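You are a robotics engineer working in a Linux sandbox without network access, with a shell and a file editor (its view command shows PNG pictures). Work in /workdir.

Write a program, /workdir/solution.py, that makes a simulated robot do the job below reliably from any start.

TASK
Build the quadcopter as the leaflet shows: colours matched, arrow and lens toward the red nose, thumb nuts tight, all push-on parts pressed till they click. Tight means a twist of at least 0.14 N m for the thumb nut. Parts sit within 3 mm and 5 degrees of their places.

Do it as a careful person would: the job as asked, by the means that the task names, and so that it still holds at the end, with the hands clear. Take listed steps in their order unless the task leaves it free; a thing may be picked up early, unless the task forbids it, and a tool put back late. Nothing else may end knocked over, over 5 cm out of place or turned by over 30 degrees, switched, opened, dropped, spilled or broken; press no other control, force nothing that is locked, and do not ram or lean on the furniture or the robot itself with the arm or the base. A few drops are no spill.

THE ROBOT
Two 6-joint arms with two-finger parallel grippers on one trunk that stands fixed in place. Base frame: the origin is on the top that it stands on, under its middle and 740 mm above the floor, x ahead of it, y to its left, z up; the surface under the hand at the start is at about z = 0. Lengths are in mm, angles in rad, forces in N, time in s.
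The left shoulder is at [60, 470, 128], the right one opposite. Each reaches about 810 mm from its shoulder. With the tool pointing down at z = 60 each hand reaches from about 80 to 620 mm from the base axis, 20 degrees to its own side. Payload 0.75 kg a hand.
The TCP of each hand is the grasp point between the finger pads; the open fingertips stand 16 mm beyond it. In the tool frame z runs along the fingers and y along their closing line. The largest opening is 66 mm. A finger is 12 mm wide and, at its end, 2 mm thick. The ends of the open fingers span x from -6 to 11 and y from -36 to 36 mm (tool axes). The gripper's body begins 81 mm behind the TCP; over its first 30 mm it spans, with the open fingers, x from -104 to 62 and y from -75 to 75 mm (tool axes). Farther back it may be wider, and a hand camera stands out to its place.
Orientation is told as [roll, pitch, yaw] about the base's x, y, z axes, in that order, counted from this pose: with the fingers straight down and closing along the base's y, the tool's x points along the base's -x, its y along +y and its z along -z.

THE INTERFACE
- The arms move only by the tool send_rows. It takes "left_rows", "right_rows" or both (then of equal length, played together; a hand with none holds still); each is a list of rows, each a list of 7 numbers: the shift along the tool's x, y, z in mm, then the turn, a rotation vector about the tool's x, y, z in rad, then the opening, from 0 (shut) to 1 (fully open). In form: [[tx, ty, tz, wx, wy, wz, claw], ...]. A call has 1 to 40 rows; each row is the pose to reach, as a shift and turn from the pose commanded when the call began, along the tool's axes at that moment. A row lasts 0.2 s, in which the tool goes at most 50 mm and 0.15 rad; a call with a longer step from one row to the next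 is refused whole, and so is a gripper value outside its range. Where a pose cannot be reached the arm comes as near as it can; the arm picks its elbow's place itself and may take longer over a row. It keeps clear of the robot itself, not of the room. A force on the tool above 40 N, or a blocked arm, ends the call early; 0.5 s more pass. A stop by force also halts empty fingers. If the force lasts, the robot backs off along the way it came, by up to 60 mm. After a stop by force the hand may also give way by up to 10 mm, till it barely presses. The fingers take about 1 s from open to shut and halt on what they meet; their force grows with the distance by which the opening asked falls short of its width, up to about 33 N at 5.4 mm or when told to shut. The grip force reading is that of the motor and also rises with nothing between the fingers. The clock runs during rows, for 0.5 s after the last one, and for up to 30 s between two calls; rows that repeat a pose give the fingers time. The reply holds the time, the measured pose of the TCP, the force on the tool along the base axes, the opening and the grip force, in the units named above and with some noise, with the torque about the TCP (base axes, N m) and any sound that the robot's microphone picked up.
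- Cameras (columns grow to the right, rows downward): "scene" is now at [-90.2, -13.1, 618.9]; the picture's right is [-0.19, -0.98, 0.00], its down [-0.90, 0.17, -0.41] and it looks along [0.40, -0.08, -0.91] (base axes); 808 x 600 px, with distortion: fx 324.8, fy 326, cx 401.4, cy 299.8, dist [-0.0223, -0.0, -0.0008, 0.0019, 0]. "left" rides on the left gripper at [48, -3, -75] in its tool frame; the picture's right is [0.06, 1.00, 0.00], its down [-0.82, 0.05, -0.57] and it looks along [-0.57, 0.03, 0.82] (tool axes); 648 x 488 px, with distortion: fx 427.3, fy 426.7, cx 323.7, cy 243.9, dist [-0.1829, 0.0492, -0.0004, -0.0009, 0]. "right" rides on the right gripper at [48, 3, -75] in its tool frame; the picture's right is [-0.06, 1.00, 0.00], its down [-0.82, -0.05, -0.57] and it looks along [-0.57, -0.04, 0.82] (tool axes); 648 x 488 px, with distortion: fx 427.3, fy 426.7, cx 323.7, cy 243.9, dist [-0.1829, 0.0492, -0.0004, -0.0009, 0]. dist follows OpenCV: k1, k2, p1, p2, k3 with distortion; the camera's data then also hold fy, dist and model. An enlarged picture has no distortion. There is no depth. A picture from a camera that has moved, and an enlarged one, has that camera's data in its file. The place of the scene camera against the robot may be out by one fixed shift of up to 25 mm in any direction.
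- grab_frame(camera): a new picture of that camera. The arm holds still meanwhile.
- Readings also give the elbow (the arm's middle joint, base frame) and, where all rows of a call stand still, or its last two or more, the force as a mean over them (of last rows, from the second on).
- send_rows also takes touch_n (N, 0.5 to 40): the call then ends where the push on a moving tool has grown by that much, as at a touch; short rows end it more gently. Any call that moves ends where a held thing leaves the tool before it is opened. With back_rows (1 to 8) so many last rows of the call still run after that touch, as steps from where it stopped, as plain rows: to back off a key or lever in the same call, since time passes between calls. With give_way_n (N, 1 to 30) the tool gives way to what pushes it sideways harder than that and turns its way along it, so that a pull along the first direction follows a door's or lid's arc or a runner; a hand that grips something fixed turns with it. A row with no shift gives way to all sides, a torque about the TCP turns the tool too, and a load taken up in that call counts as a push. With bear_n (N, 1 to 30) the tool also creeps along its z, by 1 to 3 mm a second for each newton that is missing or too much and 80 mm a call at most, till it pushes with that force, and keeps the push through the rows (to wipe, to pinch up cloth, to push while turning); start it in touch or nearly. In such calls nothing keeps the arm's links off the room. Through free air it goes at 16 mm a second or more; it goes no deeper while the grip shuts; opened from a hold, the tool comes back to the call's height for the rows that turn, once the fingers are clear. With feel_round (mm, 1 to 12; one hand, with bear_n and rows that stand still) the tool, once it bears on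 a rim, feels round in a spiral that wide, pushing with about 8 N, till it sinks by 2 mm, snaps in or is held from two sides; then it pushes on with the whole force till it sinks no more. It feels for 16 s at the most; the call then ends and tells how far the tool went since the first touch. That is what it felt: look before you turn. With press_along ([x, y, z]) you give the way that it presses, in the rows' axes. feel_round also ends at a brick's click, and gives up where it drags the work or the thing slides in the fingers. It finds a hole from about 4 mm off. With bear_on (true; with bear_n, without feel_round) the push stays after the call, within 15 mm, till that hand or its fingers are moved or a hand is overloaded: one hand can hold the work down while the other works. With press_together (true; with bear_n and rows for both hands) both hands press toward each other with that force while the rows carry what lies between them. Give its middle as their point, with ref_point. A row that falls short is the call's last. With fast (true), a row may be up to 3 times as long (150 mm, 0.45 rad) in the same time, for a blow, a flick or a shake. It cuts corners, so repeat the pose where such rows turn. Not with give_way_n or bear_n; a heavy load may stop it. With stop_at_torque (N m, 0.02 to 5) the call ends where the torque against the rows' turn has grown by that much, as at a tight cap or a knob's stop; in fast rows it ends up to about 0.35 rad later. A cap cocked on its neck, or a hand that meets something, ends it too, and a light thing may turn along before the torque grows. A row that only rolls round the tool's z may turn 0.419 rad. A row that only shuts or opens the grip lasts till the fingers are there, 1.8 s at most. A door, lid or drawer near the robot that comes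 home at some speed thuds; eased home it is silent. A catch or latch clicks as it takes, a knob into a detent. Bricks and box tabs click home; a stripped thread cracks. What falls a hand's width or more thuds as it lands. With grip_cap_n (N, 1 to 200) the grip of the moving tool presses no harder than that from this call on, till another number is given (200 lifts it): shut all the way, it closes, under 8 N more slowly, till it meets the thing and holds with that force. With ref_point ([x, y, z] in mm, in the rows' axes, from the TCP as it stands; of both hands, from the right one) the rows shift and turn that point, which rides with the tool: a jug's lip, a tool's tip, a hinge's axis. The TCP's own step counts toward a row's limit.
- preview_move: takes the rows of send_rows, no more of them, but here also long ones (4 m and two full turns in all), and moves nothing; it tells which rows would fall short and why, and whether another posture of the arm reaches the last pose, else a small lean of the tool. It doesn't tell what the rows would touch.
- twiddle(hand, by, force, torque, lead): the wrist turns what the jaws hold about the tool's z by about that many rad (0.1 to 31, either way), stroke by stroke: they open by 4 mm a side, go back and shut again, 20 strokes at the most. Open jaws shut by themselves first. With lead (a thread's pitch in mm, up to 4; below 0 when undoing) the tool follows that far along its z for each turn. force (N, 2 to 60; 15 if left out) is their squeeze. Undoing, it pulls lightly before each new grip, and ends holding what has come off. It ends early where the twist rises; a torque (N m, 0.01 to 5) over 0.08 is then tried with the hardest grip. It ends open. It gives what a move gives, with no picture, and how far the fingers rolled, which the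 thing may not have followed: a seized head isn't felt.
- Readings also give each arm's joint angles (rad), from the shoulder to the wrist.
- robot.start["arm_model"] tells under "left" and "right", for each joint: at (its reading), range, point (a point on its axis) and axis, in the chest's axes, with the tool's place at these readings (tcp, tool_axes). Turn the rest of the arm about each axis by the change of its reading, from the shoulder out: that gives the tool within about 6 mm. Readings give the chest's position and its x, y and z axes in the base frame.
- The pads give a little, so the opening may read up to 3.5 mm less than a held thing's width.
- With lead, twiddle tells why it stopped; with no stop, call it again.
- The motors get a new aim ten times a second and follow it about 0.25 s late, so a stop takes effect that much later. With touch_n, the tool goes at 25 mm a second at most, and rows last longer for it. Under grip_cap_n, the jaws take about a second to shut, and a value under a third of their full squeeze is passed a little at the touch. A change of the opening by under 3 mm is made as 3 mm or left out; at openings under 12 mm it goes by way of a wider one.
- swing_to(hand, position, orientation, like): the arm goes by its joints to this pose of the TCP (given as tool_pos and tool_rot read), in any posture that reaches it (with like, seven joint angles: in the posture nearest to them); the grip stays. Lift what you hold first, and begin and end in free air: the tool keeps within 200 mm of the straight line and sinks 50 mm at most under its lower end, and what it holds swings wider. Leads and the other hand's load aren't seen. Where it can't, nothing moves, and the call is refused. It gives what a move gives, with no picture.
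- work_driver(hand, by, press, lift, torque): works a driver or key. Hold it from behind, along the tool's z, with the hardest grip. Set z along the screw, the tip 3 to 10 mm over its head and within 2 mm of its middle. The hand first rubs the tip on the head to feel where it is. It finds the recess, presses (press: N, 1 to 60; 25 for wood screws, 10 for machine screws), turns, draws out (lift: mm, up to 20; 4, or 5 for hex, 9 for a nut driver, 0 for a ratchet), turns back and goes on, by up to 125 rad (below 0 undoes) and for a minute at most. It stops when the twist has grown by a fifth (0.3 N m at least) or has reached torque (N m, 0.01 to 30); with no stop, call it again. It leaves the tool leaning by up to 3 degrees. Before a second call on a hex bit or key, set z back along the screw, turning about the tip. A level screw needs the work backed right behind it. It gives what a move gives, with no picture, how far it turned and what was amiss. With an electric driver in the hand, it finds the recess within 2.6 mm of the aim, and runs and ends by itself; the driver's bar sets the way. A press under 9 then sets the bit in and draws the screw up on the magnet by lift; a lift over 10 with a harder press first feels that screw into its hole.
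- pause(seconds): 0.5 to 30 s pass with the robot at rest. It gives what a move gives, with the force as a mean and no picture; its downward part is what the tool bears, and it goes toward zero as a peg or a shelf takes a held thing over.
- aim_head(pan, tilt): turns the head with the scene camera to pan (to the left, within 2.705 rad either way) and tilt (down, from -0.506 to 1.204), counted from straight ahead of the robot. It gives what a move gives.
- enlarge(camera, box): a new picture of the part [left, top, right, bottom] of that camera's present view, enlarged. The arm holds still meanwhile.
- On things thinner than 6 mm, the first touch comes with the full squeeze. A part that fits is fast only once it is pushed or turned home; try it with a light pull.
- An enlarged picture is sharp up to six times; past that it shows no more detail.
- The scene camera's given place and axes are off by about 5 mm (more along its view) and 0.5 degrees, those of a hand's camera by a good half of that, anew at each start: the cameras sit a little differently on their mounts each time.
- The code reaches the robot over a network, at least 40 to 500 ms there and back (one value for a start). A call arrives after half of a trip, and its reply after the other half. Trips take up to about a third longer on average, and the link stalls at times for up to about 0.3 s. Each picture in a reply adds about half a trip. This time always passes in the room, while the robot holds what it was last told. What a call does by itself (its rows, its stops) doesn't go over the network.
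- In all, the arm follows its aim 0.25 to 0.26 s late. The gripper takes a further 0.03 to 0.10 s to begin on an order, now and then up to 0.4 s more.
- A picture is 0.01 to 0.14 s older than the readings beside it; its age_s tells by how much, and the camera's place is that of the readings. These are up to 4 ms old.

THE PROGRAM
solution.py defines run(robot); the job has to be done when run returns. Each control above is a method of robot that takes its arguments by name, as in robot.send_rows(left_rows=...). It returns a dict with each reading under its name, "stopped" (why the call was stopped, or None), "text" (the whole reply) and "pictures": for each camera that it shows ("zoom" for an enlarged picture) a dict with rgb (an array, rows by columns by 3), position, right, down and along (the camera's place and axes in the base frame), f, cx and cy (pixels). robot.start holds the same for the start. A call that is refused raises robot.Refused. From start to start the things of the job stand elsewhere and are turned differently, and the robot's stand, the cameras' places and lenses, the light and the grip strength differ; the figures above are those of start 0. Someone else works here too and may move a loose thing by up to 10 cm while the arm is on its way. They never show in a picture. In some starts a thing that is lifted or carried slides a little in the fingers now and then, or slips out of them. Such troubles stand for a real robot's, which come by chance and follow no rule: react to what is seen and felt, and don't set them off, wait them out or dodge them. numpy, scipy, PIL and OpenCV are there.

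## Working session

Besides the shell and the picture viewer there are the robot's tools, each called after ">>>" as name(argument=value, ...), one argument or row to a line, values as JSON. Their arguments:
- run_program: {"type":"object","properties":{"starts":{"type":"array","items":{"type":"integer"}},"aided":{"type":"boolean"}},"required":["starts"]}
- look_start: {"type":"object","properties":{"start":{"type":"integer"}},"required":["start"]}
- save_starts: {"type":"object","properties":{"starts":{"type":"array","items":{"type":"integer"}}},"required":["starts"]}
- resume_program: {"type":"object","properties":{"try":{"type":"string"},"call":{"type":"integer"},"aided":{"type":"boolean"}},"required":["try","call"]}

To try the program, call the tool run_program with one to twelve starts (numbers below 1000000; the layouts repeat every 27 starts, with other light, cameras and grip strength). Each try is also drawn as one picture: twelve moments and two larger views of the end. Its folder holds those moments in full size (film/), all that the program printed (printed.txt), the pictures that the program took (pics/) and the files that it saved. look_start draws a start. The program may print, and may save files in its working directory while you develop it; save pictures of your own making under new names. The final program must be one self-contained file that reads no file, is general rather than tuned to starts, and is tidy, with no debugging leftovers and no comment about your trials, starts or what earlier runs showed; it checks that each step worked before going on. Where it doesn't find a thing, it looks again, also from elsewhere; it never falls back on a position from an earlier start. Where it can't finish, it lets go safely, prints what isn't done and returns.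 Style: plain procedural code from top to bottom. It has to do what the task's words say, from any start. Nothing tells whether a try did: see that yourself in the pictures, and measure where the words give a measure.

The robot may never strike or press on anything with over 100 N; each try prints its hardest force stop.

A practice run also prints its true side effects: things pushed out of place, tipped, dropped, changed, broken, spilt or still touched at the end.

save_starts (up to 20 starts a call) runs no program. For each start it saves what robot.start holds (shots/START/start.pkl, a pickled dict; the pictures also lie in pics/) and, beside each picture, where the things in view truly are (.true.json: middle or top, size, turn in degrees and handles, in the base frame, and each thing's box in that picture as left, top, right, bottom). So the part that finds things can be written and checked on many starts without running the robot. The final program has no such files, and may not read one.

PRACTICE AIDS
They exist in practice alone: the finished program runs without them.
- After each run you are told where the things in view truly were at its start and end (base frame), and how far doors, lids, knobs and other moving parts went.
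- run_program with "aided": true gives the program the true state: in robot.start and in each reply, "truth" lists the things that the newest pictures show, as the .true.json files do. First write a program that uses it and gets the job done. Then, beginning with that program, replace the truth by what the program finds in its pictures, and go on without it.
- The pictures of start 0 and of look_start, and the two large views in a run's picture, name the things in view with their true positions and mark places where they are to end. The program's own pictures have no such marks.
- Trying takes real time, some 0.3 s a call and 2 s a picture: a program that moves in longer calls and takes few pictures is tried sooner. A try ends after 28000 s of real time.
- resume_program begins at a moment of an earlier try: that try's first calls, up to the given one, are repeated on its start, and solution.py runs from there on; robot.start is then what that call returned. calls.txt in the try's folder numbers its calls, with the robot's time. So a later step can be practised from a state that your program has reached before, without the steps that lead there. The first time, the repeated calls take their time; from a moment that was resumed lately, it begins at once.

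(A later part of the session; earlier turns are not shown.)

```bash
cd /workdir/dev; sed -n 1560,1880p src.py
```

```text
    """Lays the held part on the table and looks how it has come to lie."""
    travel(w, hand, within_reach(hand, shift(0, 0, 35) @ goal @ inv(part["grip"])))
    fit_grip(w, take_shot(w, hand), part, 0)
    tool = goal @ inv(part["grip"])
    move_to(w, hand, shift(0, 0, 12) @ tool)
    point = apply(part["grip"], part["middle"])
    steer(w, hand, point, shift(0, 0, 4) @ tool, 3, 8)
    sink(w, hand, point, -7 * UP)
    part.update(place="table", failed=[])
    put_on_map(w, part, true_tool(w, hand) @ part["grip"], (5, 5, 0.15, 0.003, 0.003, 0.1))
    let_go(w, hand, 55)
    move_to(w, hand, overlook(w, hand, part, tool), FULL_OPENING)
    shot = look_at(w, hand, part)
    dbg_pic(shot, 'down', [(part["solids"], part["pose"])])  #D
    confirm(w, shot, part)


def carry(w, part, plans):
    """Lays a part elsewhere on the table by the best of the plans; with none, it makes room around the part."""
    if not plans:
        neighbours = [other for other in lying(w, part, w["body"]) if apart(part, other) < 45]
        options = [(relay_plans(w, height_maps(w, other), other, goals_of(w, other)), other)
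                   for other in sorted(neighbours, key=lambda other: apart(part, other))[:3]]
        plans, part = next((option for option in options if option[0]), ([], part))
    if not plans:
        raise Setback(f"no way is found to move the {name_of(part)}")
    _, hand, hold, goal = plans[0]
    say('===== carry', name_of(part), round(plans[0][0], 1), hand, middle_of(part), goal[:2, 3])  #D
    pick(w, hand, part, hold)
    set_down(w, hand, part, goal)


# ---------------------------------------------------------------- fitting parts to the drone

# per kind: how far above its seat it first meets the drone, and below what height it has gone on
ENTRY = dict(arm=(20.8, 2.2), deck=(11.8, 2.2), nut=(7.8, 5.3), controller=(4.5, 3.2), canopy=(5, 3.6), battery=(10, 5),
             camera=(4.5, 3.2), antenna=(8.4, 5.5), propeller=(8, 4.5))
LAID_ON = ("arm", "deck")
STRAYED = 5.5
BESIDE = [(0, 0), (0, 0), (1, 1), (-1, -1), (1, -1), (-1, 1)]


def fitted(w, *but):
    return [part for part in w["parts"] if part["place"] == "drone" and not any(part is other for other in but)]


def on_seat(w, kind, corner):
    return next((part for part in fitted(w) if (part["kind"], part["corner"]) == (kind, corner)), None)


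def base_of(w, part):
    """The part that carries this one's seat, if that is not the body."""
    if part["kind"] == "propeller":
        return on_seat(w, "arm", part["corner"])
    return on_seat(w, "deck", None) if part["kind"] in TRAYS else None


def rebuild_drone(w):
    """Makes the body's model that of the drone as far as it is built."""
    solids = [solid(apply(part["seat"], s["points"]), s["colour"]) for part in fitted(w) for s in part["solids"]]
    w["body"].update(bulk(w["body"]["bare"] + solids), built=bool(solids))


def fit_on_drone(w, shot, part, seat, spread, reaches=(8, 4)):
    """Measures where a part sits on the drone, starting from this seat; gives that and the fit's quality."""
    body = w["body"]
    others = [(body["bare"], body["pose"]), *((other["solids"], body["pose"] @ other["seat"]) for other in fitted(w, part)),
              *in_the_way(w, shot, body, body["pose"])]
    pose = body["pose"] @ seat
    found = fit(shot["pics"][:1], shot["camera"], part["solids"], pose, spread, others, reaches)[0]
    found, quality, count, _ = fit(shot["pics"], shot["camera"], part["solids"], found, spread, others, (6, 4), prior=pose)
    return inv(body["pose"]) @ found, quality * min(1, count / 20)


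def settle(w, part, seat):
    """Notes where a part sits within the play of its holes, and how high while it is not yet home."""
    off, laid_on = inv(part["ideal"]) @ seat, part["kind"] in LAID_ON
    slack, height = 0.8 if laid_on else 1.5, 0 if laid_on or part["fast"] else max(off[2, 3], 0)
    part["seat"] = part["ideal"] @ shift(*np.clip(off[:2, 3], -slack, slack), height) @ turn(0, 0, yaw_of(off))
    rebuild_drone(w)


def watch_drone(w, shot):
    """Finds the drone near its place on the map, or else takes it off the map."""
    body = w["body"]
    if observe(w, shot, body):
        return
    dump(w, shot, 'nodrone')  #D
    pivot = shift(shot["tool"][:3, 3])
    turned = [pivot @ turn(0, 0, yaw) @ inv(pivot) @ body["pose"] for yaw in np.arange(-4, 5) * 0.12]
    put_on_map(w, body, best_match(w, shot, body, turned, 25)[1], spread=(3, 3, 0.15, 0.003, 0.003, 0.03))
    remainder = TERMS[shot["hand"]][20:]
    w["cov"][remainder, remainder] += (4 * ERROR_SPREAD[20:]) ** 2
    if observe(w, shot, body, least=0.15):
        return
    lose(body, middle_of(body))
    raise Setback("the drone is not where it was")


def target_of(w, part, base_seat=None):
    """Where the part has to go, given how the part that carries it sits."""
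    base = base_of(w, part)
    if base is None:
        return w["body"]["pose"] @ part["ideal"]
    return w["body"]["pose"] @ (base["seat"] if base_seat is None else base_seat) @ inv(base["ideal"]) @ part["ideal"]


def sight_seat(w, hand, part, close=True):
    """Looks at the held part and its seat in one picture; gives the seat's pose."""
    between = (target_of(w, part)[:3, 3] + apply(true_tool(w, hand) @ part["grip"], part["middle"])) / 2
    shot = take_shot(w, hand, between if close else None, part["radius"] + 22)
    fit_grip(w, shot, part, 0.15 * close)
    before = inv(shot["camera"]) @ target_of(w, part)  #D
    watch_drone(w, shot)
    base, seat = base_of(w, part), None
    if base is not None:
        seat, quality = fit_on_drone(w, shot, base, base["seat"], [0.6, 0.6, 0.3, 0.004, 0.004, 0.02], (6, 3))
        say('base', quality, deg(gap(base["seat"], seat)))  #D
        seat = seat if quality > 0.25 else base["seat"]
        settle(w, base, seat)
    say('seat moved', deg(gap(shot["camera"] @ before, target_of(w, part, seat))))  #D
    dbg_pic(shot, 'seat', [(w["body"]["solids"], w["body"]["pose"]), (part["solids"], shot["tool"] @ part["grip"])])  #D
    return target_of(w, part, seat)


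def vantage(w, hand, part, target):
    """A pose above and near the seat from which the camera sees enough of the drone past the held part."""
    body, pic, tool, choices = w["body"], w["lens"][hand], target @ inv(part["grip"]), []
    rise, maps = max(top_of(body) + 18 - target[2, 3], 30), height_maps(w)
    for x, y in np.mgrid[-70:71:35, -70:71:35].reshape(2, -1).T:
        pose = within_reach(hand, shift(x * level(tool[:3, 0]) + y * level(tool[:3, 1]) + rise * UP) @ tool, 585)
        view = inv(pose @ w["mount"][hand])
        hiding = [(fingers(GRIPS[part["kind"]][2]), view @ pose), (part["solids"], view @ pose @ part["grip"])]
        rim = outline(pic, body["solids"], view @ body["pose"], hiding, 12)
        inside = in_frame(pic, to_pixels(pic, rim["rays"]), 40)
        slopes = edge_slopes(view, body["pose"], rim["points"][inside], rim["normals"][inside], pic["f"])[2]
        cov = inv(slopes.T @ slopes + np.diag(1 / np.square([5, 5, 5, 0.02, 0.02, 0.1])))
        across = lever(target[:3, 3] - body["pose"][:3, 3])[:2]
        error = np.sqrt(np.trace(across @ cov @ across.T) + cov[5, 5] * min(part["radius"], 50) ** 2)
        choices.append((error + 0.002 * np.hypot(x, y) + 0.3 * min(pose_cost(maps, hand, pose, hand_points(40)), 20), pose))
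    return min(choices, key=lambda choice: choice[0])[1]


def sight_closely(w, hand, part, target, height):
    """Looks at the seat from this height over it; the deck, which hides the drone, goes a little aside for that."""
    tool = target @ inv(part["grip"])
    if part["kind"] == "deck":
        move_to(w, hand, shift(0, 0, 24) @ tool)
        move_to(w, hand, shift(30 * level(tool[:3, 0]) + 24 * UP) @ tool)
    elif height:
        move_to(w, hand, shift(0, 0, height) @ tool)
    return sight_seat(w, hand, part)


def line_up(w, hand, part):
    """Brings the held part to just over its seat; gives the seat's pose."""
    mouth = ENTRY[part["kind"]][0]
    over = vantage(w, hand, part, target_of(w, part))
    travel(w, hand, over)
    target = sight_seat(w, hand, part, close=False)
    tool = target @ inv(part["grip"])
    if norm(wrist_of(hand, tool)) > 599 or -tool[2, 2] < np.cos(0.12 if part["kind"] == "nut" else 0.55):
        raise Setback(f"the {name_of(part)} cannot reach its seat as it is held")
    move_to(w, hand, within_reach(hand, shift(0, 0, over[2, 3] - tool[2, 3]) @ tool))
    target = sight_closely(w, hand, part, target, mouth + 11)
    steer(w, hand, part["grip"][:3, 3], shift(0, 0, mouth + 2.5) @ target @ inv(part["grip"]), 0.7, 3)
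    say('at mouth', deg(gap(shift(0, 0, mouth + 2.5) @ target, true_tool(w, hand) @ part["grip"])))  #D
    return target


def height_over(w, hand, part, place):
    return (true_tool(w, hand) @ part["grip"])[2, 3] - place[2]


def circle(w, hand, point):
    """Circles lightly on the rim that holds the tool's point up, so that the part can drop in."""
    centre = apply(true_tool(w, hand), point) - 1.2 * UP
    places = [centre + radius * np.array([np.cos(a), np.sin(a), 0]) for radius in (2, 3, 4) for a in np.arange(6) * PI / 3]
    send(w, hand, shifts_to(w, hand, point, places + [centre] * 2), free=False)
    doubt(w, w["body"], [2, 2, 0, 0, 0, 0.03])


def lower(w, hand, part, place):
    """Lowers the part toward the place till it is held up; gives its height over the place, or infinity if it strays."""
    point, (mouth, enough), centre, circled = part["grip"][:3, 3], ENTRY[part["kind"]], place, False
    height = wanted = height_over(w, hand, part, place)
    while wanted > -3:
        wanted -= 1.7 if wanted < 6 or wanted > mouth - 4 else 3.5
        step_to(w, hand, point, centre + wanted * UP, free=wanted > mouth + 0.5)
        height = height_over(w, hand, part, place)
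        say('   lower', wanted, apply(true_tool(w, hand), point) - place)  #D
        if height - wanted > 2.6:
            press(w, hand, point, 4)
            before, height = height, height_over(w, hand, part, place)
            say('   nudge', apply(true_tool(w, hand), point) - place)  #D
            if before - height < 0.8:
                if circled or height < enough:
                    break
                circle(w, hand, point)
                say('   CIRCLE', apply(true_tool(w, hand), point) - place)  #D
                if height_over(w, hand, part, place) < height - 1:
                    centre = np.r_[apply(true_tool(w, hand), point)[:2], place[2]]
                circled = True
            wanted = height_over(w, hand, part, place)
    return height if norm((apply(true_tool(w, hand), point) - place)[:2]) < STRAYED else np.inf


def is_caught(w, hand):
    """Lifts the held part a little; if the drone comes up with it, lets both down again and tells so."""
    body, before, seat = w["body"], true_tool(w, hand), w["held"][hand]["ideal"]
    sink(w, hand, TIP, 10 * UP)
    shot = take_shot(w, hand)
    moved = shot["tool"] @ inv(before)
    fits = [refine(w, shot, body, pose, (4, 4, 4, 0.08, 0.08, 0.08)) for pose in (body["pose"], moved @ body["pose"])]
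    pose, quality, _ = max(fits, key=lambda found: found[1])
    rise, lift = ((other @ seat - body["pose"] @ seat)[2, 3] for other in (pose, moved @ body["pose"]))
    say('CAUGHT?', 'rise', rise, 'lift', lift, [f[1] for f in fits], deg(gap(body["pose"], pose)))  #D
    dump(w, shot, 'caught')  #D
    if quality < 0.2 or rise < max(0.6 * lift, 4):
        return False
    sink(w, hand, TIP, -(lift + 1) * UP)
    doubt(w, body, [3, 3, 0, 0, 0, 0.05])
    return True


def at_its_seat(w, hand):
    """Whether the held part is so near its seat that it may be caught there."""
    part = w["held"][hand]
    if "ideal" not in part or w["body"]["pose"] is None:
        return False
    off = gap(w["body"]["pose"] @ part["ideal"], true_tool(w, hand) @ part["grip"])
    return norm(off[:2]) < STRAYED and off[2] < ENTRY[part["kind"]][0] + 2


def count_as_on(w, hand):
    """Enters the held part as being on its seat."""
    part, w["held"][hand] = w["held"][hand], None
    part.update(place="drone", seat=shift(0, 0, 4.5 * (part["kind"] == "nut")) @ inv(w["body"]["pose"]) @ target_of(w, part))
    rebuild_drone(w)


def slide_on(w, hand, part, target):
    """Lowers the part onto its seat; where it is held up, it lifts it, looks again and tries beside."""
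    mouth, enough = ENTRY[part["kind"]]
    for x, y in BESIDE:
        height = lower(w, hand, part, apply(target, (x, y, 0)))
        say('ATTEMPT', name_of(part), (x, y), 'height', height)  #D
        if height < enough or is_caught(w, hand):
            return
        doubt(w, w["body"], [1.5, 1.5, 0, 0, 0, 0.02])
        target = sight_closely(w, hand, part, target, None)
        start = mouth if part["kind"] == "deck" else min(height, mouth)
        steer(w, hand, part["grip"][:3, 3], target @ shift(0, 0, start + 2.5) @ inv(part["grip"]), 0.8, 3)
    raise Setback(f"the {name_of(part)} does not go onto its seat")


def push_home(w, hand, forces, give, snaps):
    """Presses harder and harder till more snaps have been heard or the hand has sunk by give mm; tells if it snapped."""
    start = apply(true_tool(w, hand), TIP)[2]
    for force in forces:
        ran = press(w, hand, TIP, force)
        say('   pressed', force, apply(true_tool(w, hand), TIP)[2] - start, w["reply"][hand + "_wrist_force"])  #D
        if not ran or w["snaps"] > snaps or apply(true_tool(w, hand), TIP)[2] < start - give:
            break
    press(w, hand, TIP, 0)
    return w["snaps"] > snaps


def loosen(w, part):
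    """Counts a part that lies on the drone as loose again, so that it is taken off and put on anew."""
    pose = w["body"]["pose"] @ part["seat"]
    lose(part, apply(pose, part["middle"]))
    rebuild_drone(w)
    put_on_map(w, part, pose, spread=(2, 2, 2, 0.05, 0.05, 0.05))
    part["pose"] = pose


def check_seat(w, hand, part):
    """Looks whether a part sits on its seat, or on the way into it; if it doesn't, it counts as loose again."""
    body, kind = w["body"], part["kind"]
    doubt(w, body, [1.5, 1.5, 0, 0, 0, 0.02])
    shot = take_shot(w, hand, apply(body["pose"] @ part["seat"], part["middle"]), part["radius"] + 14)
    dbg_pic(shot, 'check', [(body["solids"], body["pose"])])  #D
    watch_drone(w, shot)
    if kind == "battery": dump(w, shot, 'check')  #D
    home, yaw = shift(0, 0, part["ideal"][2, 3] - part["seat"][2, 3]) @ part["seat"], 0.3 if kind == "propeller" else 0.05
    fits = [fit_on_drone(w, shot, part, shift(0, 0, height) @ home, [1, 1, 3, 0.05, 0.05, yaw], (14, 6))
            for height in (0, 3, 6)[:1 if part["fast"] else 3]]
    seat, quality = max(fits, key=lambda found: found[1] * (1.15 if found is fits[0] else 1))
    off = gap(home, seat)
    say('CHECK', name_of(part), part["fast"], 'q', quality, 'off seat', deg(off))  #D
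    height, tilt = (2.7, 0.07) if kind in LAID_ON else (ENTRY[kind][1] + 2.5, 0.12)
    if part["fast"] or quality > 0.3 and norm(off[:2]) < 2.7 and -2.7 < off[2] < height and norm(off[3:5]) < tilt:
        start = home if part["fast"] or kind in LAID_ON else shift(0, 0, off[2]) @ home
        settle(w, part, fit_on_drone(w, shot, part, start, [0.4, 0.4, 0.1, 0.002, 0.002, yaw / 2])[0])
        return
    dump(w, shot, 'unseated')  #D
    part["seat"] = seat
    loosen(w, part)
    if quality < 0.3 or off[2] <= -2.7:
        lose(part, part["last"])
    raise Setback(f"the {name_of(part)} does not sit right")


def hover_over(w, part, height, opening):
    """Brings an empty hand over a part on the drone, with its fingertips at this height over the part's foot."""
    body, maps, points = w["body"], height_maps(w), hand_points(opening)
    ways = [(hand, shift(0, 0, height) @ turn(0, 0, yaw) @ FINGERS_DOWN @ shift(-TIP)) for hand in HANDS for yaw in ROUND]
    costs = [pose_cost(maps, hand, body["pose"] @ part["seat"] @ hold, points) for hand, hold in ways]
    if min(costs) == np.inf:
        raise Setback(f"the {name_of(part)} on the drone is out of reach")
    hand, hold = ways[np.argmin(costs)]
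    make_room_for(w, hand)
    travel(w, hand, shift(0, 0, 50) @ body["pose"] @ part["seat"] @ hold, FULL_OPENING)
    check_seat(w, hand, part)
    move_to(w, hand, shift(0, 0, 12) @ body["pose"] @ part["seat"] @ hold, opening)
    steer(w, hand, TIP, body["pose"] @ part["seat"] @ hold, 0.7, 4)
    return hand


def press_from_above(w, part):
```

```bash
cd /workdir/dev; sed -n 1880,2160p src.py; cat dbg.py; cat x20.py; cat mk.sh
```

```text
def press_from_above(w, part):
    """Presses a part home with the fingertips on its top; if it will not click, it is to be put on anew."""
    hand, snaps = hover_over(w, part, top_of(part) + 2.5, 5), w["snaps"]
    sink(w, hand, TIP, -4.5 * UP, 1.5)
    part["fast"] = push_home(w, hand, (6, 12, 17, 22, 26, 30), 7, snaps)
    let_go(w, hand, 45)
    check_seat(w, hand, part)
    if not part["fast"]:
        loosen(w, part)
        raise Setback(f"the {name_of(part)} does not click")


# ---------------------------------------------------------------- turning the nuts

ROLL_END, NUT_OPENING = 2.85, 32.0


def roll(w, hand, angle, rate=0.4, **options):
    """Rolls the hand about the middle of its fingertips."""
    start, count = w["aim"][hand], int(abs(angle) / rate) + 1
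    aims = [start @ shift(TIP) @ turn(0, 0, angle * k / count) @ shift(-TIP) for k in range(1, count + 1)]
    return send(w, hand, aims + aims[-1:] * 2, free=False, **options)


def grip_nut_anew(w, hand, nut):
    """With the open fingers over the nut: rolls back and takes it, with the fingers beside the battery tray's wall."""
    body = w["body"]
    across, now = yaw_of(inv(body["pose"]) @ true_tool(w, hand) @ FINGERS_DOWN), joint_reading(w, hand)[5]
    angles = np.linspace(-ROLL_END, PI - ROLL_END, 60) - now
    roll(w, hand, angles[(np.abs(np.cos(across - angles)) < 0.2) | (nut["seat"][0, 3] > 0)][0],
         opening=NUT_OPENING)
    doubt(w, body, [2, 2, 0, 0, 0, 0.05])
    shot = take_shot(w, hand)
    y = yaw_of(body["pose"])  #D
    dbg_pic(shot, 'nut', [(body['solids'], body['pose'])])  #D
    watch_drone(w, shot)
    seat, quality = fit_on_drone(w, shot, nut, nut["seat"], [0.6, 0.6, 1, 0.003, 0.003, 0.01])
    say('drone turned', np.degrees(yaw_of(body['pose']) - y), 'nut', quality, seat[:3, 3] - nut["ideal"][:3, 3])  #D
    if quality > 0.25:
        settle(w, nut, seat)
    else:
        check_seat(w, hand, nut)
    tips = apply(body["pose"], (*nut["seat"][:2, 3], DECK_TOP + 8))
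    steer(w, hand, TIP, shift(tips) @ turn(0, 0, yaw_of(true_tool(w, hand) @ FINGERS_DOWN)) @ FINGERS_DOWN @ shift(-TIP), 0.9, 6)
    set_jaws(w, hand, 0)
    if not gripping(w, hand, "nut"):
        raise Setback("the fingers missed the nut on its stud")


def twist_on(w, hand):
    """The twist that the hand puts on the nut, from the torque reading and from how far the wrist trails."""
    lag = wrapped(joints_for(hand, w["aim"][hand])[5] - joint_reading(w, hand)[5])
    say('      twist', w["reply"][hand + "_ft_torque"][2], JOINT_STIFFNESS[5] * lag, 'j6', joint_reading(w, hand)[5], 'tip z', apply(true_tool(w, hand), TIP)[2] - DECK_TOP)  #D
    return (w["reply"][hand + "_ft_torque"][2] + JOINT_STIFFNESS[5] * lag) / 2


def stroke(w, hand):
    """One stroke on the nut while pressing the drone to the mat; gives the twist if the nut came up tight."""
    twists, brisk = [], True
    while joint_reading(w, hand)[5] < ROLL_END - 0.1 and gripping(w, hand, "nut"):
        left = ROLL_END - joint_reading(w, hand)[5]
        if brisk:
            press(w, hand, TIP, 7)
            if not roll(w, hand, left, 0.25, stop_at_torque=0.14):
                press(w, hand, TIP, 9)
            twist_on(w, hand)  #D
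            twists, brisk = [], False
            continue
        roll(w, hand, min(0.1, left))
        twists.append(twist_on(w, hand))
        if len(twists) > 1 and (min(twists[-2:]) > 0.27 or len(twists) > 11 or twists[-1] < max(twists) - 0.13):
            roll(w, hand, -twists[-1] / JOINT_STIFFNESS[5])
            return np.mean(sorted(twists)[-3:]) if min(twists[-2:]) < 0.27 else min(twists[-2:])
        brisk = len(twists) > 1 and max(twists) < 0.13
    return 0.0


def screw_down(w, hand, nut):
    """Runs the nut in the fingers down its stud till it is tight; a twist counts only with the fingers off the deck."""
    stiff_strokes = 0
    for count in range(24):
        twist = stroke(w, hand)
        press(w, hand, TIP, 0)
        off_deck = apply(inv(w["body"]["pose"]) @ true_tool(w, hand), TIP)[2] > DECK_TOP + 1.5
        stiff_strokes = stiff_strokes + 1 if twist > 0.21 and off_deck else 0
        say('STROKE', count, 'twist', twist, off_deck, 'height', nut["seat"][2, 3] - DECK_TOP)  #D
        set_jaws(w, hand, 25)
        if stiff_strokes > 2 * (nut["seat"][2, 3] > DECK_TOP + 3.2):
            doubt(w, w["body"], [3, 3, 0, 0, 0, 0.08])
            nut.update(fast=True, seat=nut["ideal"].copy())
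            rebuild_drone(w)
            return
        sink(w, hand, TIP, 13 * UP, 5)
        grip_nut_anew(w, hand, nut)
    raise Setback("a nut does not get tight")


# ---------------------------------------------------------------- the job

STEPS = ([("arm", corner) for corner in range(4)] + [("deck", None)] + [("nut", corner) for corner in range(4)]
         + [(kind, None) for kind in ("controller", "canopy", "battery", "camera", "antenna")]
         + [("propeller", corner) for corner in range(4)])
SETBACKS_PER_STEP = 8


def suits(part, kind, corner):
    return part["kind"] == kind and (kind not in ("arm", "propeller") or part["colour"] == CORNER_COLOURS[corner])


def goals_of(w, part):
    """Where a loose part is to go in the end."""
    step = next(step for step in STEPS if suits(part, *step) and on_seat(w, *step) is None)
    return [w["site"] @ seat for seat in seats(*step)]


def clear_site(w, site, extra, step=None):
    """Lays aside what lies on the site, but for the parts that this step takes anyway."""
    for part in lying(w, w["body"]):
        if part["pose"] is not None and on_site(site, part, extra) and not (step and suits(part, *step)):
            carry(w, part, relay_plans(w, height_maps(w, part), part, goals_of(w, part)))


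def prepare_site(w, kind, corner):
    """Has the body stand where both hands can work on it, with nothing else in the way."""
    body = w["body"]
    if body["pose"] is None:
        search(w, body)
    if w["site"] is None:
        w["site"] = choose_site(w)
        say('site', w["site"][:2, 3], np.degrees(yaw_of(w["site"])), site_cost(w["site"]), site_cost(body["pose"]))  #D
    if site_cost(body["pose"]) > site_cost(w["site"]) + (6 if body.get("built") else 1.5):
        clear_site(w, w["site"], 0)
        maps = height_maps(w, body)
        carry(w, body, carryings(maps, body, takings(maps, body, body["pose"], True), [w["site"]]))
    clear_site(w, body["pose"], 0 if body.get("built") else ROOM, (kind, corner))


def fetch(w, kind, corner):
    """Takes a part for this step so that it can go straight to its seat; gives the hand and the part."""
    for _ in range(4):
        loose = [part for part in w["parts"] if part["place"] == "table" and suits(part, kind, corner)]
        if all(part["pose"] is None for part in loose):
            search(w, loose[0])
        goals, options = [w["body"]["pose"] @ seat for seat in seats(kind, corner)], []
        for part in [part for part in loose if part["pose"] is not None]:
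            maps = height_maps(w, part)
            plans = direct_plans(maps, part, part["pose"], goals)
            options.append((plans[0] if plans else (np.inf,), part, maps))
        plan, part, maps = min(options, key=lambda option: option[0][0] - 20 * on_site(w["body"]["pose"], option[1]))
        if plan[0] > least_cost(maps, part, goals) + 4 or plan[0] == np.inf:
            detours = relay_plans(w, maps, part, goals)
            if plan[0] == np.inf or detours and detours[0][0] + 3 < plan[0]:
                carry(w, part, detours)
                continue
        cost, hand, hold, goal = plan
        say('===== fetch', name_of(part), corner, round(cost, 1), hand, 'lean', np.degrees(np.arccos(-hold[2, 2])), middle_of(part))  #D
        part.update(corner=corner, ideal=inv(w["body"]["pose"]) @ goal, fast=False)
        pick(w, hand, part, hold)
        return hand, part
    raise Setback(f"no way is found to bring the {kind} to its seat")


def put_on(w, kind, corner):
    """Fetches a part, puts it on its seat and makes it fast if it is to be."""
    (hand, part), snaps = fetch(w, kind, corner), w["snaps"]
    slide_on(w, hand, part, line_up(w, hand, part))
    count_as_on(w, hand)
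    if kind == "nut":
        screw_down(w, hand, part)
    elif kind in LAID_ON:
        push_home(w, hand, (3,), 3, snaps)
    else:
        part["fast"] = push_home(w, hand, (9, 13, 17, 20, 23, 26), 4, snaps)
    let_go(w, hand, 45)
    check_seat(w, hand, part)
    part["fast"] |= kind in LAID_ON


def do_step(w, kind, corner):
    """Does what is left of a step."""
    if not w["surveyed"]:
        survey(w)
    for part in w["parts"]:
        if part["place"] == "table" and part["pose"] is None and not part["sought"]:
            search(w, part)
    prepare_site(w, kind, corner)
    part = on_seat(w, kind, corner)
    if part is None:
        put_on(w, kind, corner)
    elif kind == "nut":
        hand = hover_over(w, part, 19, NUT_OPENING)
        grip_nut_anew(w, hand, part)
        screw_down(w, hand, part)
        let_go(w, hand, 45)
    elif kind in LAID_ON:
        hover_over(w, part, 50, FULL_OPENING)
        part["fast"] = True
    else:
        press_from_above(w, part)


def recover(w):
    """After a setback: gets both hands free and clear of the work."""
    for hand in HANDS:
        part, tool = w["held"][hand], true_tool(w, hand)
        if part:
            w["held"][hand] = None
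            set_jaws(w, hand, 0)
            if w["reply"][hand + "_opening"] > 3:
                w["held"][hand] = part
                if at_its_seat(w, hand) and is_caught(w, hand):
                    count_as_on(w, hand)
                else:
                    sink(w, hand, TIP, 25 * UP, 3)
            else:
                lose(part, apply(tool @ part["grip"], part["middle"]))
        if not w["held"][hand] and tool[2, 3] < 110:
            let_go(w, hand, 70)
        bend_elbow(w, hand)
    for hand in HANDS:
        if w["held"][hand]:
            put_back(w, hand, w["held"][hand])


def put_back(w, hand, part):
    """Lays a held part on a free spot."""
    if part is w["body"]:
        goals = [w["site"]]
    else:
        if w["body"]["pose"] is None:
            search(w, w["body"])
        tool = true_tool(w, hand)
        goals = [goal for spot in free_spots(w, height_maps(w), part, tool[:3, 3], [hand], dict.fromkeys(HANDS, 0))
                 for goal in layings(part, spot)]
    plans = carryings(height_maps(w), part, [(0, hand, inv(part["grip"]))], goals)
    if not plans:
        raise Setback(f"no place is found to lay down the {name_of(part)}")
    make_room_for(w, hand)
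    set_down(w, hand, part, plans[0][3])


def is_done(w, kind, corner):
    part = on_seat(w, kind, corner)
    return part is not None and part["fast"]


def build(w):
    """Takes the steps in their order; stops at one that fails again and again."""
    for kind, corner in STEPS:
        setbacks, shaken = 0, False
        while not is_done(w, kind, corner) or shaken:
            try:
                if shaken:
                    recover(w)
                    shaken = False
                else:
                    do_step(w, kind, corner)
            except (Setback, w["robot"].Refused, np.linalg.LinAlgError) as trouble:
                print(f"{kind}: {trouble}")
                say('SETBACK', kind, corner, trouble)  #D
                checkpoint(w, 'setback')  #D
                setbacks, shaken = setbacks + 1, True
                if setbacks > SETBACKS_PER_STEP:
                    return
        checkpoint(w, f'{kind}{corner}')  #D


def finish(w):
    """Frees and parks the hands and tells what is not done."""
    for hand in HANDS:
        try:
            if w["held"][hand]:
                recover(w)
            park(w, hand)
        except (Setback, w["robot"].Refused) as trouble:
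            print(trouble)
    undone = [kind for kind, corner in STEPS if not is_done(w, kind, corner)]
    print("Not done: " + ", ".join(undone) if undone else "The quadcopter is built.")


import pickle, time, os
np.set_printoptions(precision=2, suppress=True, linewidth=200)
DBG = dict(calls=0, n=0, f=None, t0=time.time())
def say(*a):
    if DBG['f'] is None: DBG['f'] = open('dbg.txt', 'w')
    print(f"[{DBG['calls']}]", *[np.round(x, 2) if isinstance(x, (float, np.floating)) else x for x in a], file=DBG['f'], flush=True)
class Proxy:
    def __init__(s, r): s.r = r; s.start = r.start; s.Refused = r.Refused
    def __getattr__(s, name):
        f = getattr(s.r, name)
        def call(**k):
            DBG['calls'] += 1
            out = f(**k)
            if out.get('truth'): DBG['truth'] = out['truth']
            if name not in ('grab_frame', 'enlarge'):
                import re
                odd = [l for l in out['text'].split('\n') if not re.match(r'(time|stops so far|left_|right_|chest|head pan|truth|every row|left joints allow|right joints allow)', l) and l.strip()]
                if odd or out['stopped']: say(name, 'TEXT', out['stopped'], odd)
                if out['stopped'] and 'torque' not in out['stopped'] and 'twist' not in out['stopped']:
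                    h = 'left' if 'left_rows' in k else 'right'
                    say('   STOP', h, out[h + '_tool_pos'], out[h + '_tool_rot'], out[h + '_wrist_force'], out[h + '_joint angles'], 'rows', len(k.get(h + '_rows', [])))
            return out
        return call
def note(*a):
    if DBG.get('g') is None: DBG['g'] = open('moves.txt', 'w')
    print(f"[{DBG['calls']}]", *[np.round(x, 2) if isinstance(x, (float, np.floating)) else x for x in a], file=DBG['g'], flush=True)
def dbg_reply(w, hand, reply, expected):
    import sys
    note(sys._getframe(2).f_code.co_name, sys._getframe(3).f_code.co_name, hand[0], 'tip', apply(true_tool(w, hand), TIP), 'dq', np.round((joint_reading(w, hand) - expected) * 1000, 0), 'F', reply[hand + '_wrist_force'], 'T', reply[hand + '_ft_torque'], 'open', reply[hand + '_opening'])
def dbg_pic(shot, tag, things=()):
    ims = []
    for pic in shot['pics']:
        I = np.ascontiguousarray(np.clip(pic['rgb'], 0, 255).astype(np.uint8)[:, :, ::-1])
        V = inv(shot['camera'])
        for k, (solids, T) in enumerate(things):
            r = outline(pic, solids, V @ T, [(s, V @ t) for j, (s, t) in enumerate(things) if j != k] + [(shot['jaws'], V @ shot['tool'])], 7)
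            for q in to_pixels(pic, r['rays']): cv2.circle(I, (int(round(q[0] * 4)), int(round(q[1] * 4))), 4, ((255, 255, 0), (255, 0, 255), (0, 255, 255))[k % 3], -1, cv2.LINE_AA, 2)
        ims.append(cv2.resize(I, (648, 488), interpolation=cv2.INTER_AREA))
    cv2.imwrite(f"d{DBG['calls']:04d}_{tag}.jpg", np.hstack(ims), [cv2.IMWRITE_JPEG_QUALITY, 85])
def checkpoint(w, tag):
    say('CHECKPOINT', tag, 'cpu', round(time.process_time()), 'real', round(time.time() - DBG['t0']))
    pickle.dump((DBG['calls'], {k: ({a: b for a, b in v.items() if a not in ('pictures', 'truth')} if k == 'reply' else v) for k, v in w.items() if k not in ('robot', 'lens')}), open(f"ck{DBG['calls']:04d}_{tag}.pkl", 'wb'))
def restore(robot, path):
    DBG['calls'], w = pickle.load(open(path, 'rb')); w['robot'] = robot
    w['lens'] = {h: picture(robot.r.grab_frame(camera=h)['pictures'][h]) for h in HANDS}; DBG['calls'] += 2
    return w
def deg(step): return np.r_[step[:3], np.degrees(step[3:])]
def dump(w, shot, tag):
    s = dict(shot, pics=[dict(p, rgb=p['rgb'].astype(np.uint8)) for p in shot['pics']])
    pickle.dump((s, {k: v for k, v in w.items() if k not in ('robot', 'lens', 'reply')}), open(f"s{DBG['calls']:04d}_{tag}.pkl", 'wb'))
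def run(robot):
    robot = Proxy(robot)
    if RESUME:
        w = restore(robot, RESUME)
        if 'setback' in RESUME:
            try: recover(w)
            except Setback as e: say('SETBACK in first recover', e); recover(w)
    else:
        w = new_world(robot)
    build(w)
    finish(w)
#!/bin/bash
# dev build: mk.sh main.py [resume checkpoint]
cd /workdir/dev
cat src.py dbg.py > ../solution.py
echo "RESUME = '$2'" >> ../solution.py
cat $1 >> ../solution.py
cat >> ../solution.py <<'E2'
_run = run
def run(robot):
    try: _run(robot)
    except Exception as e:
        import traceback; say(traceback.format_exc()); print('EXCEPTION', repr(e)[:200])
E2
python -m py_compile ../solution.py && rm -rf ../__pycache__
```

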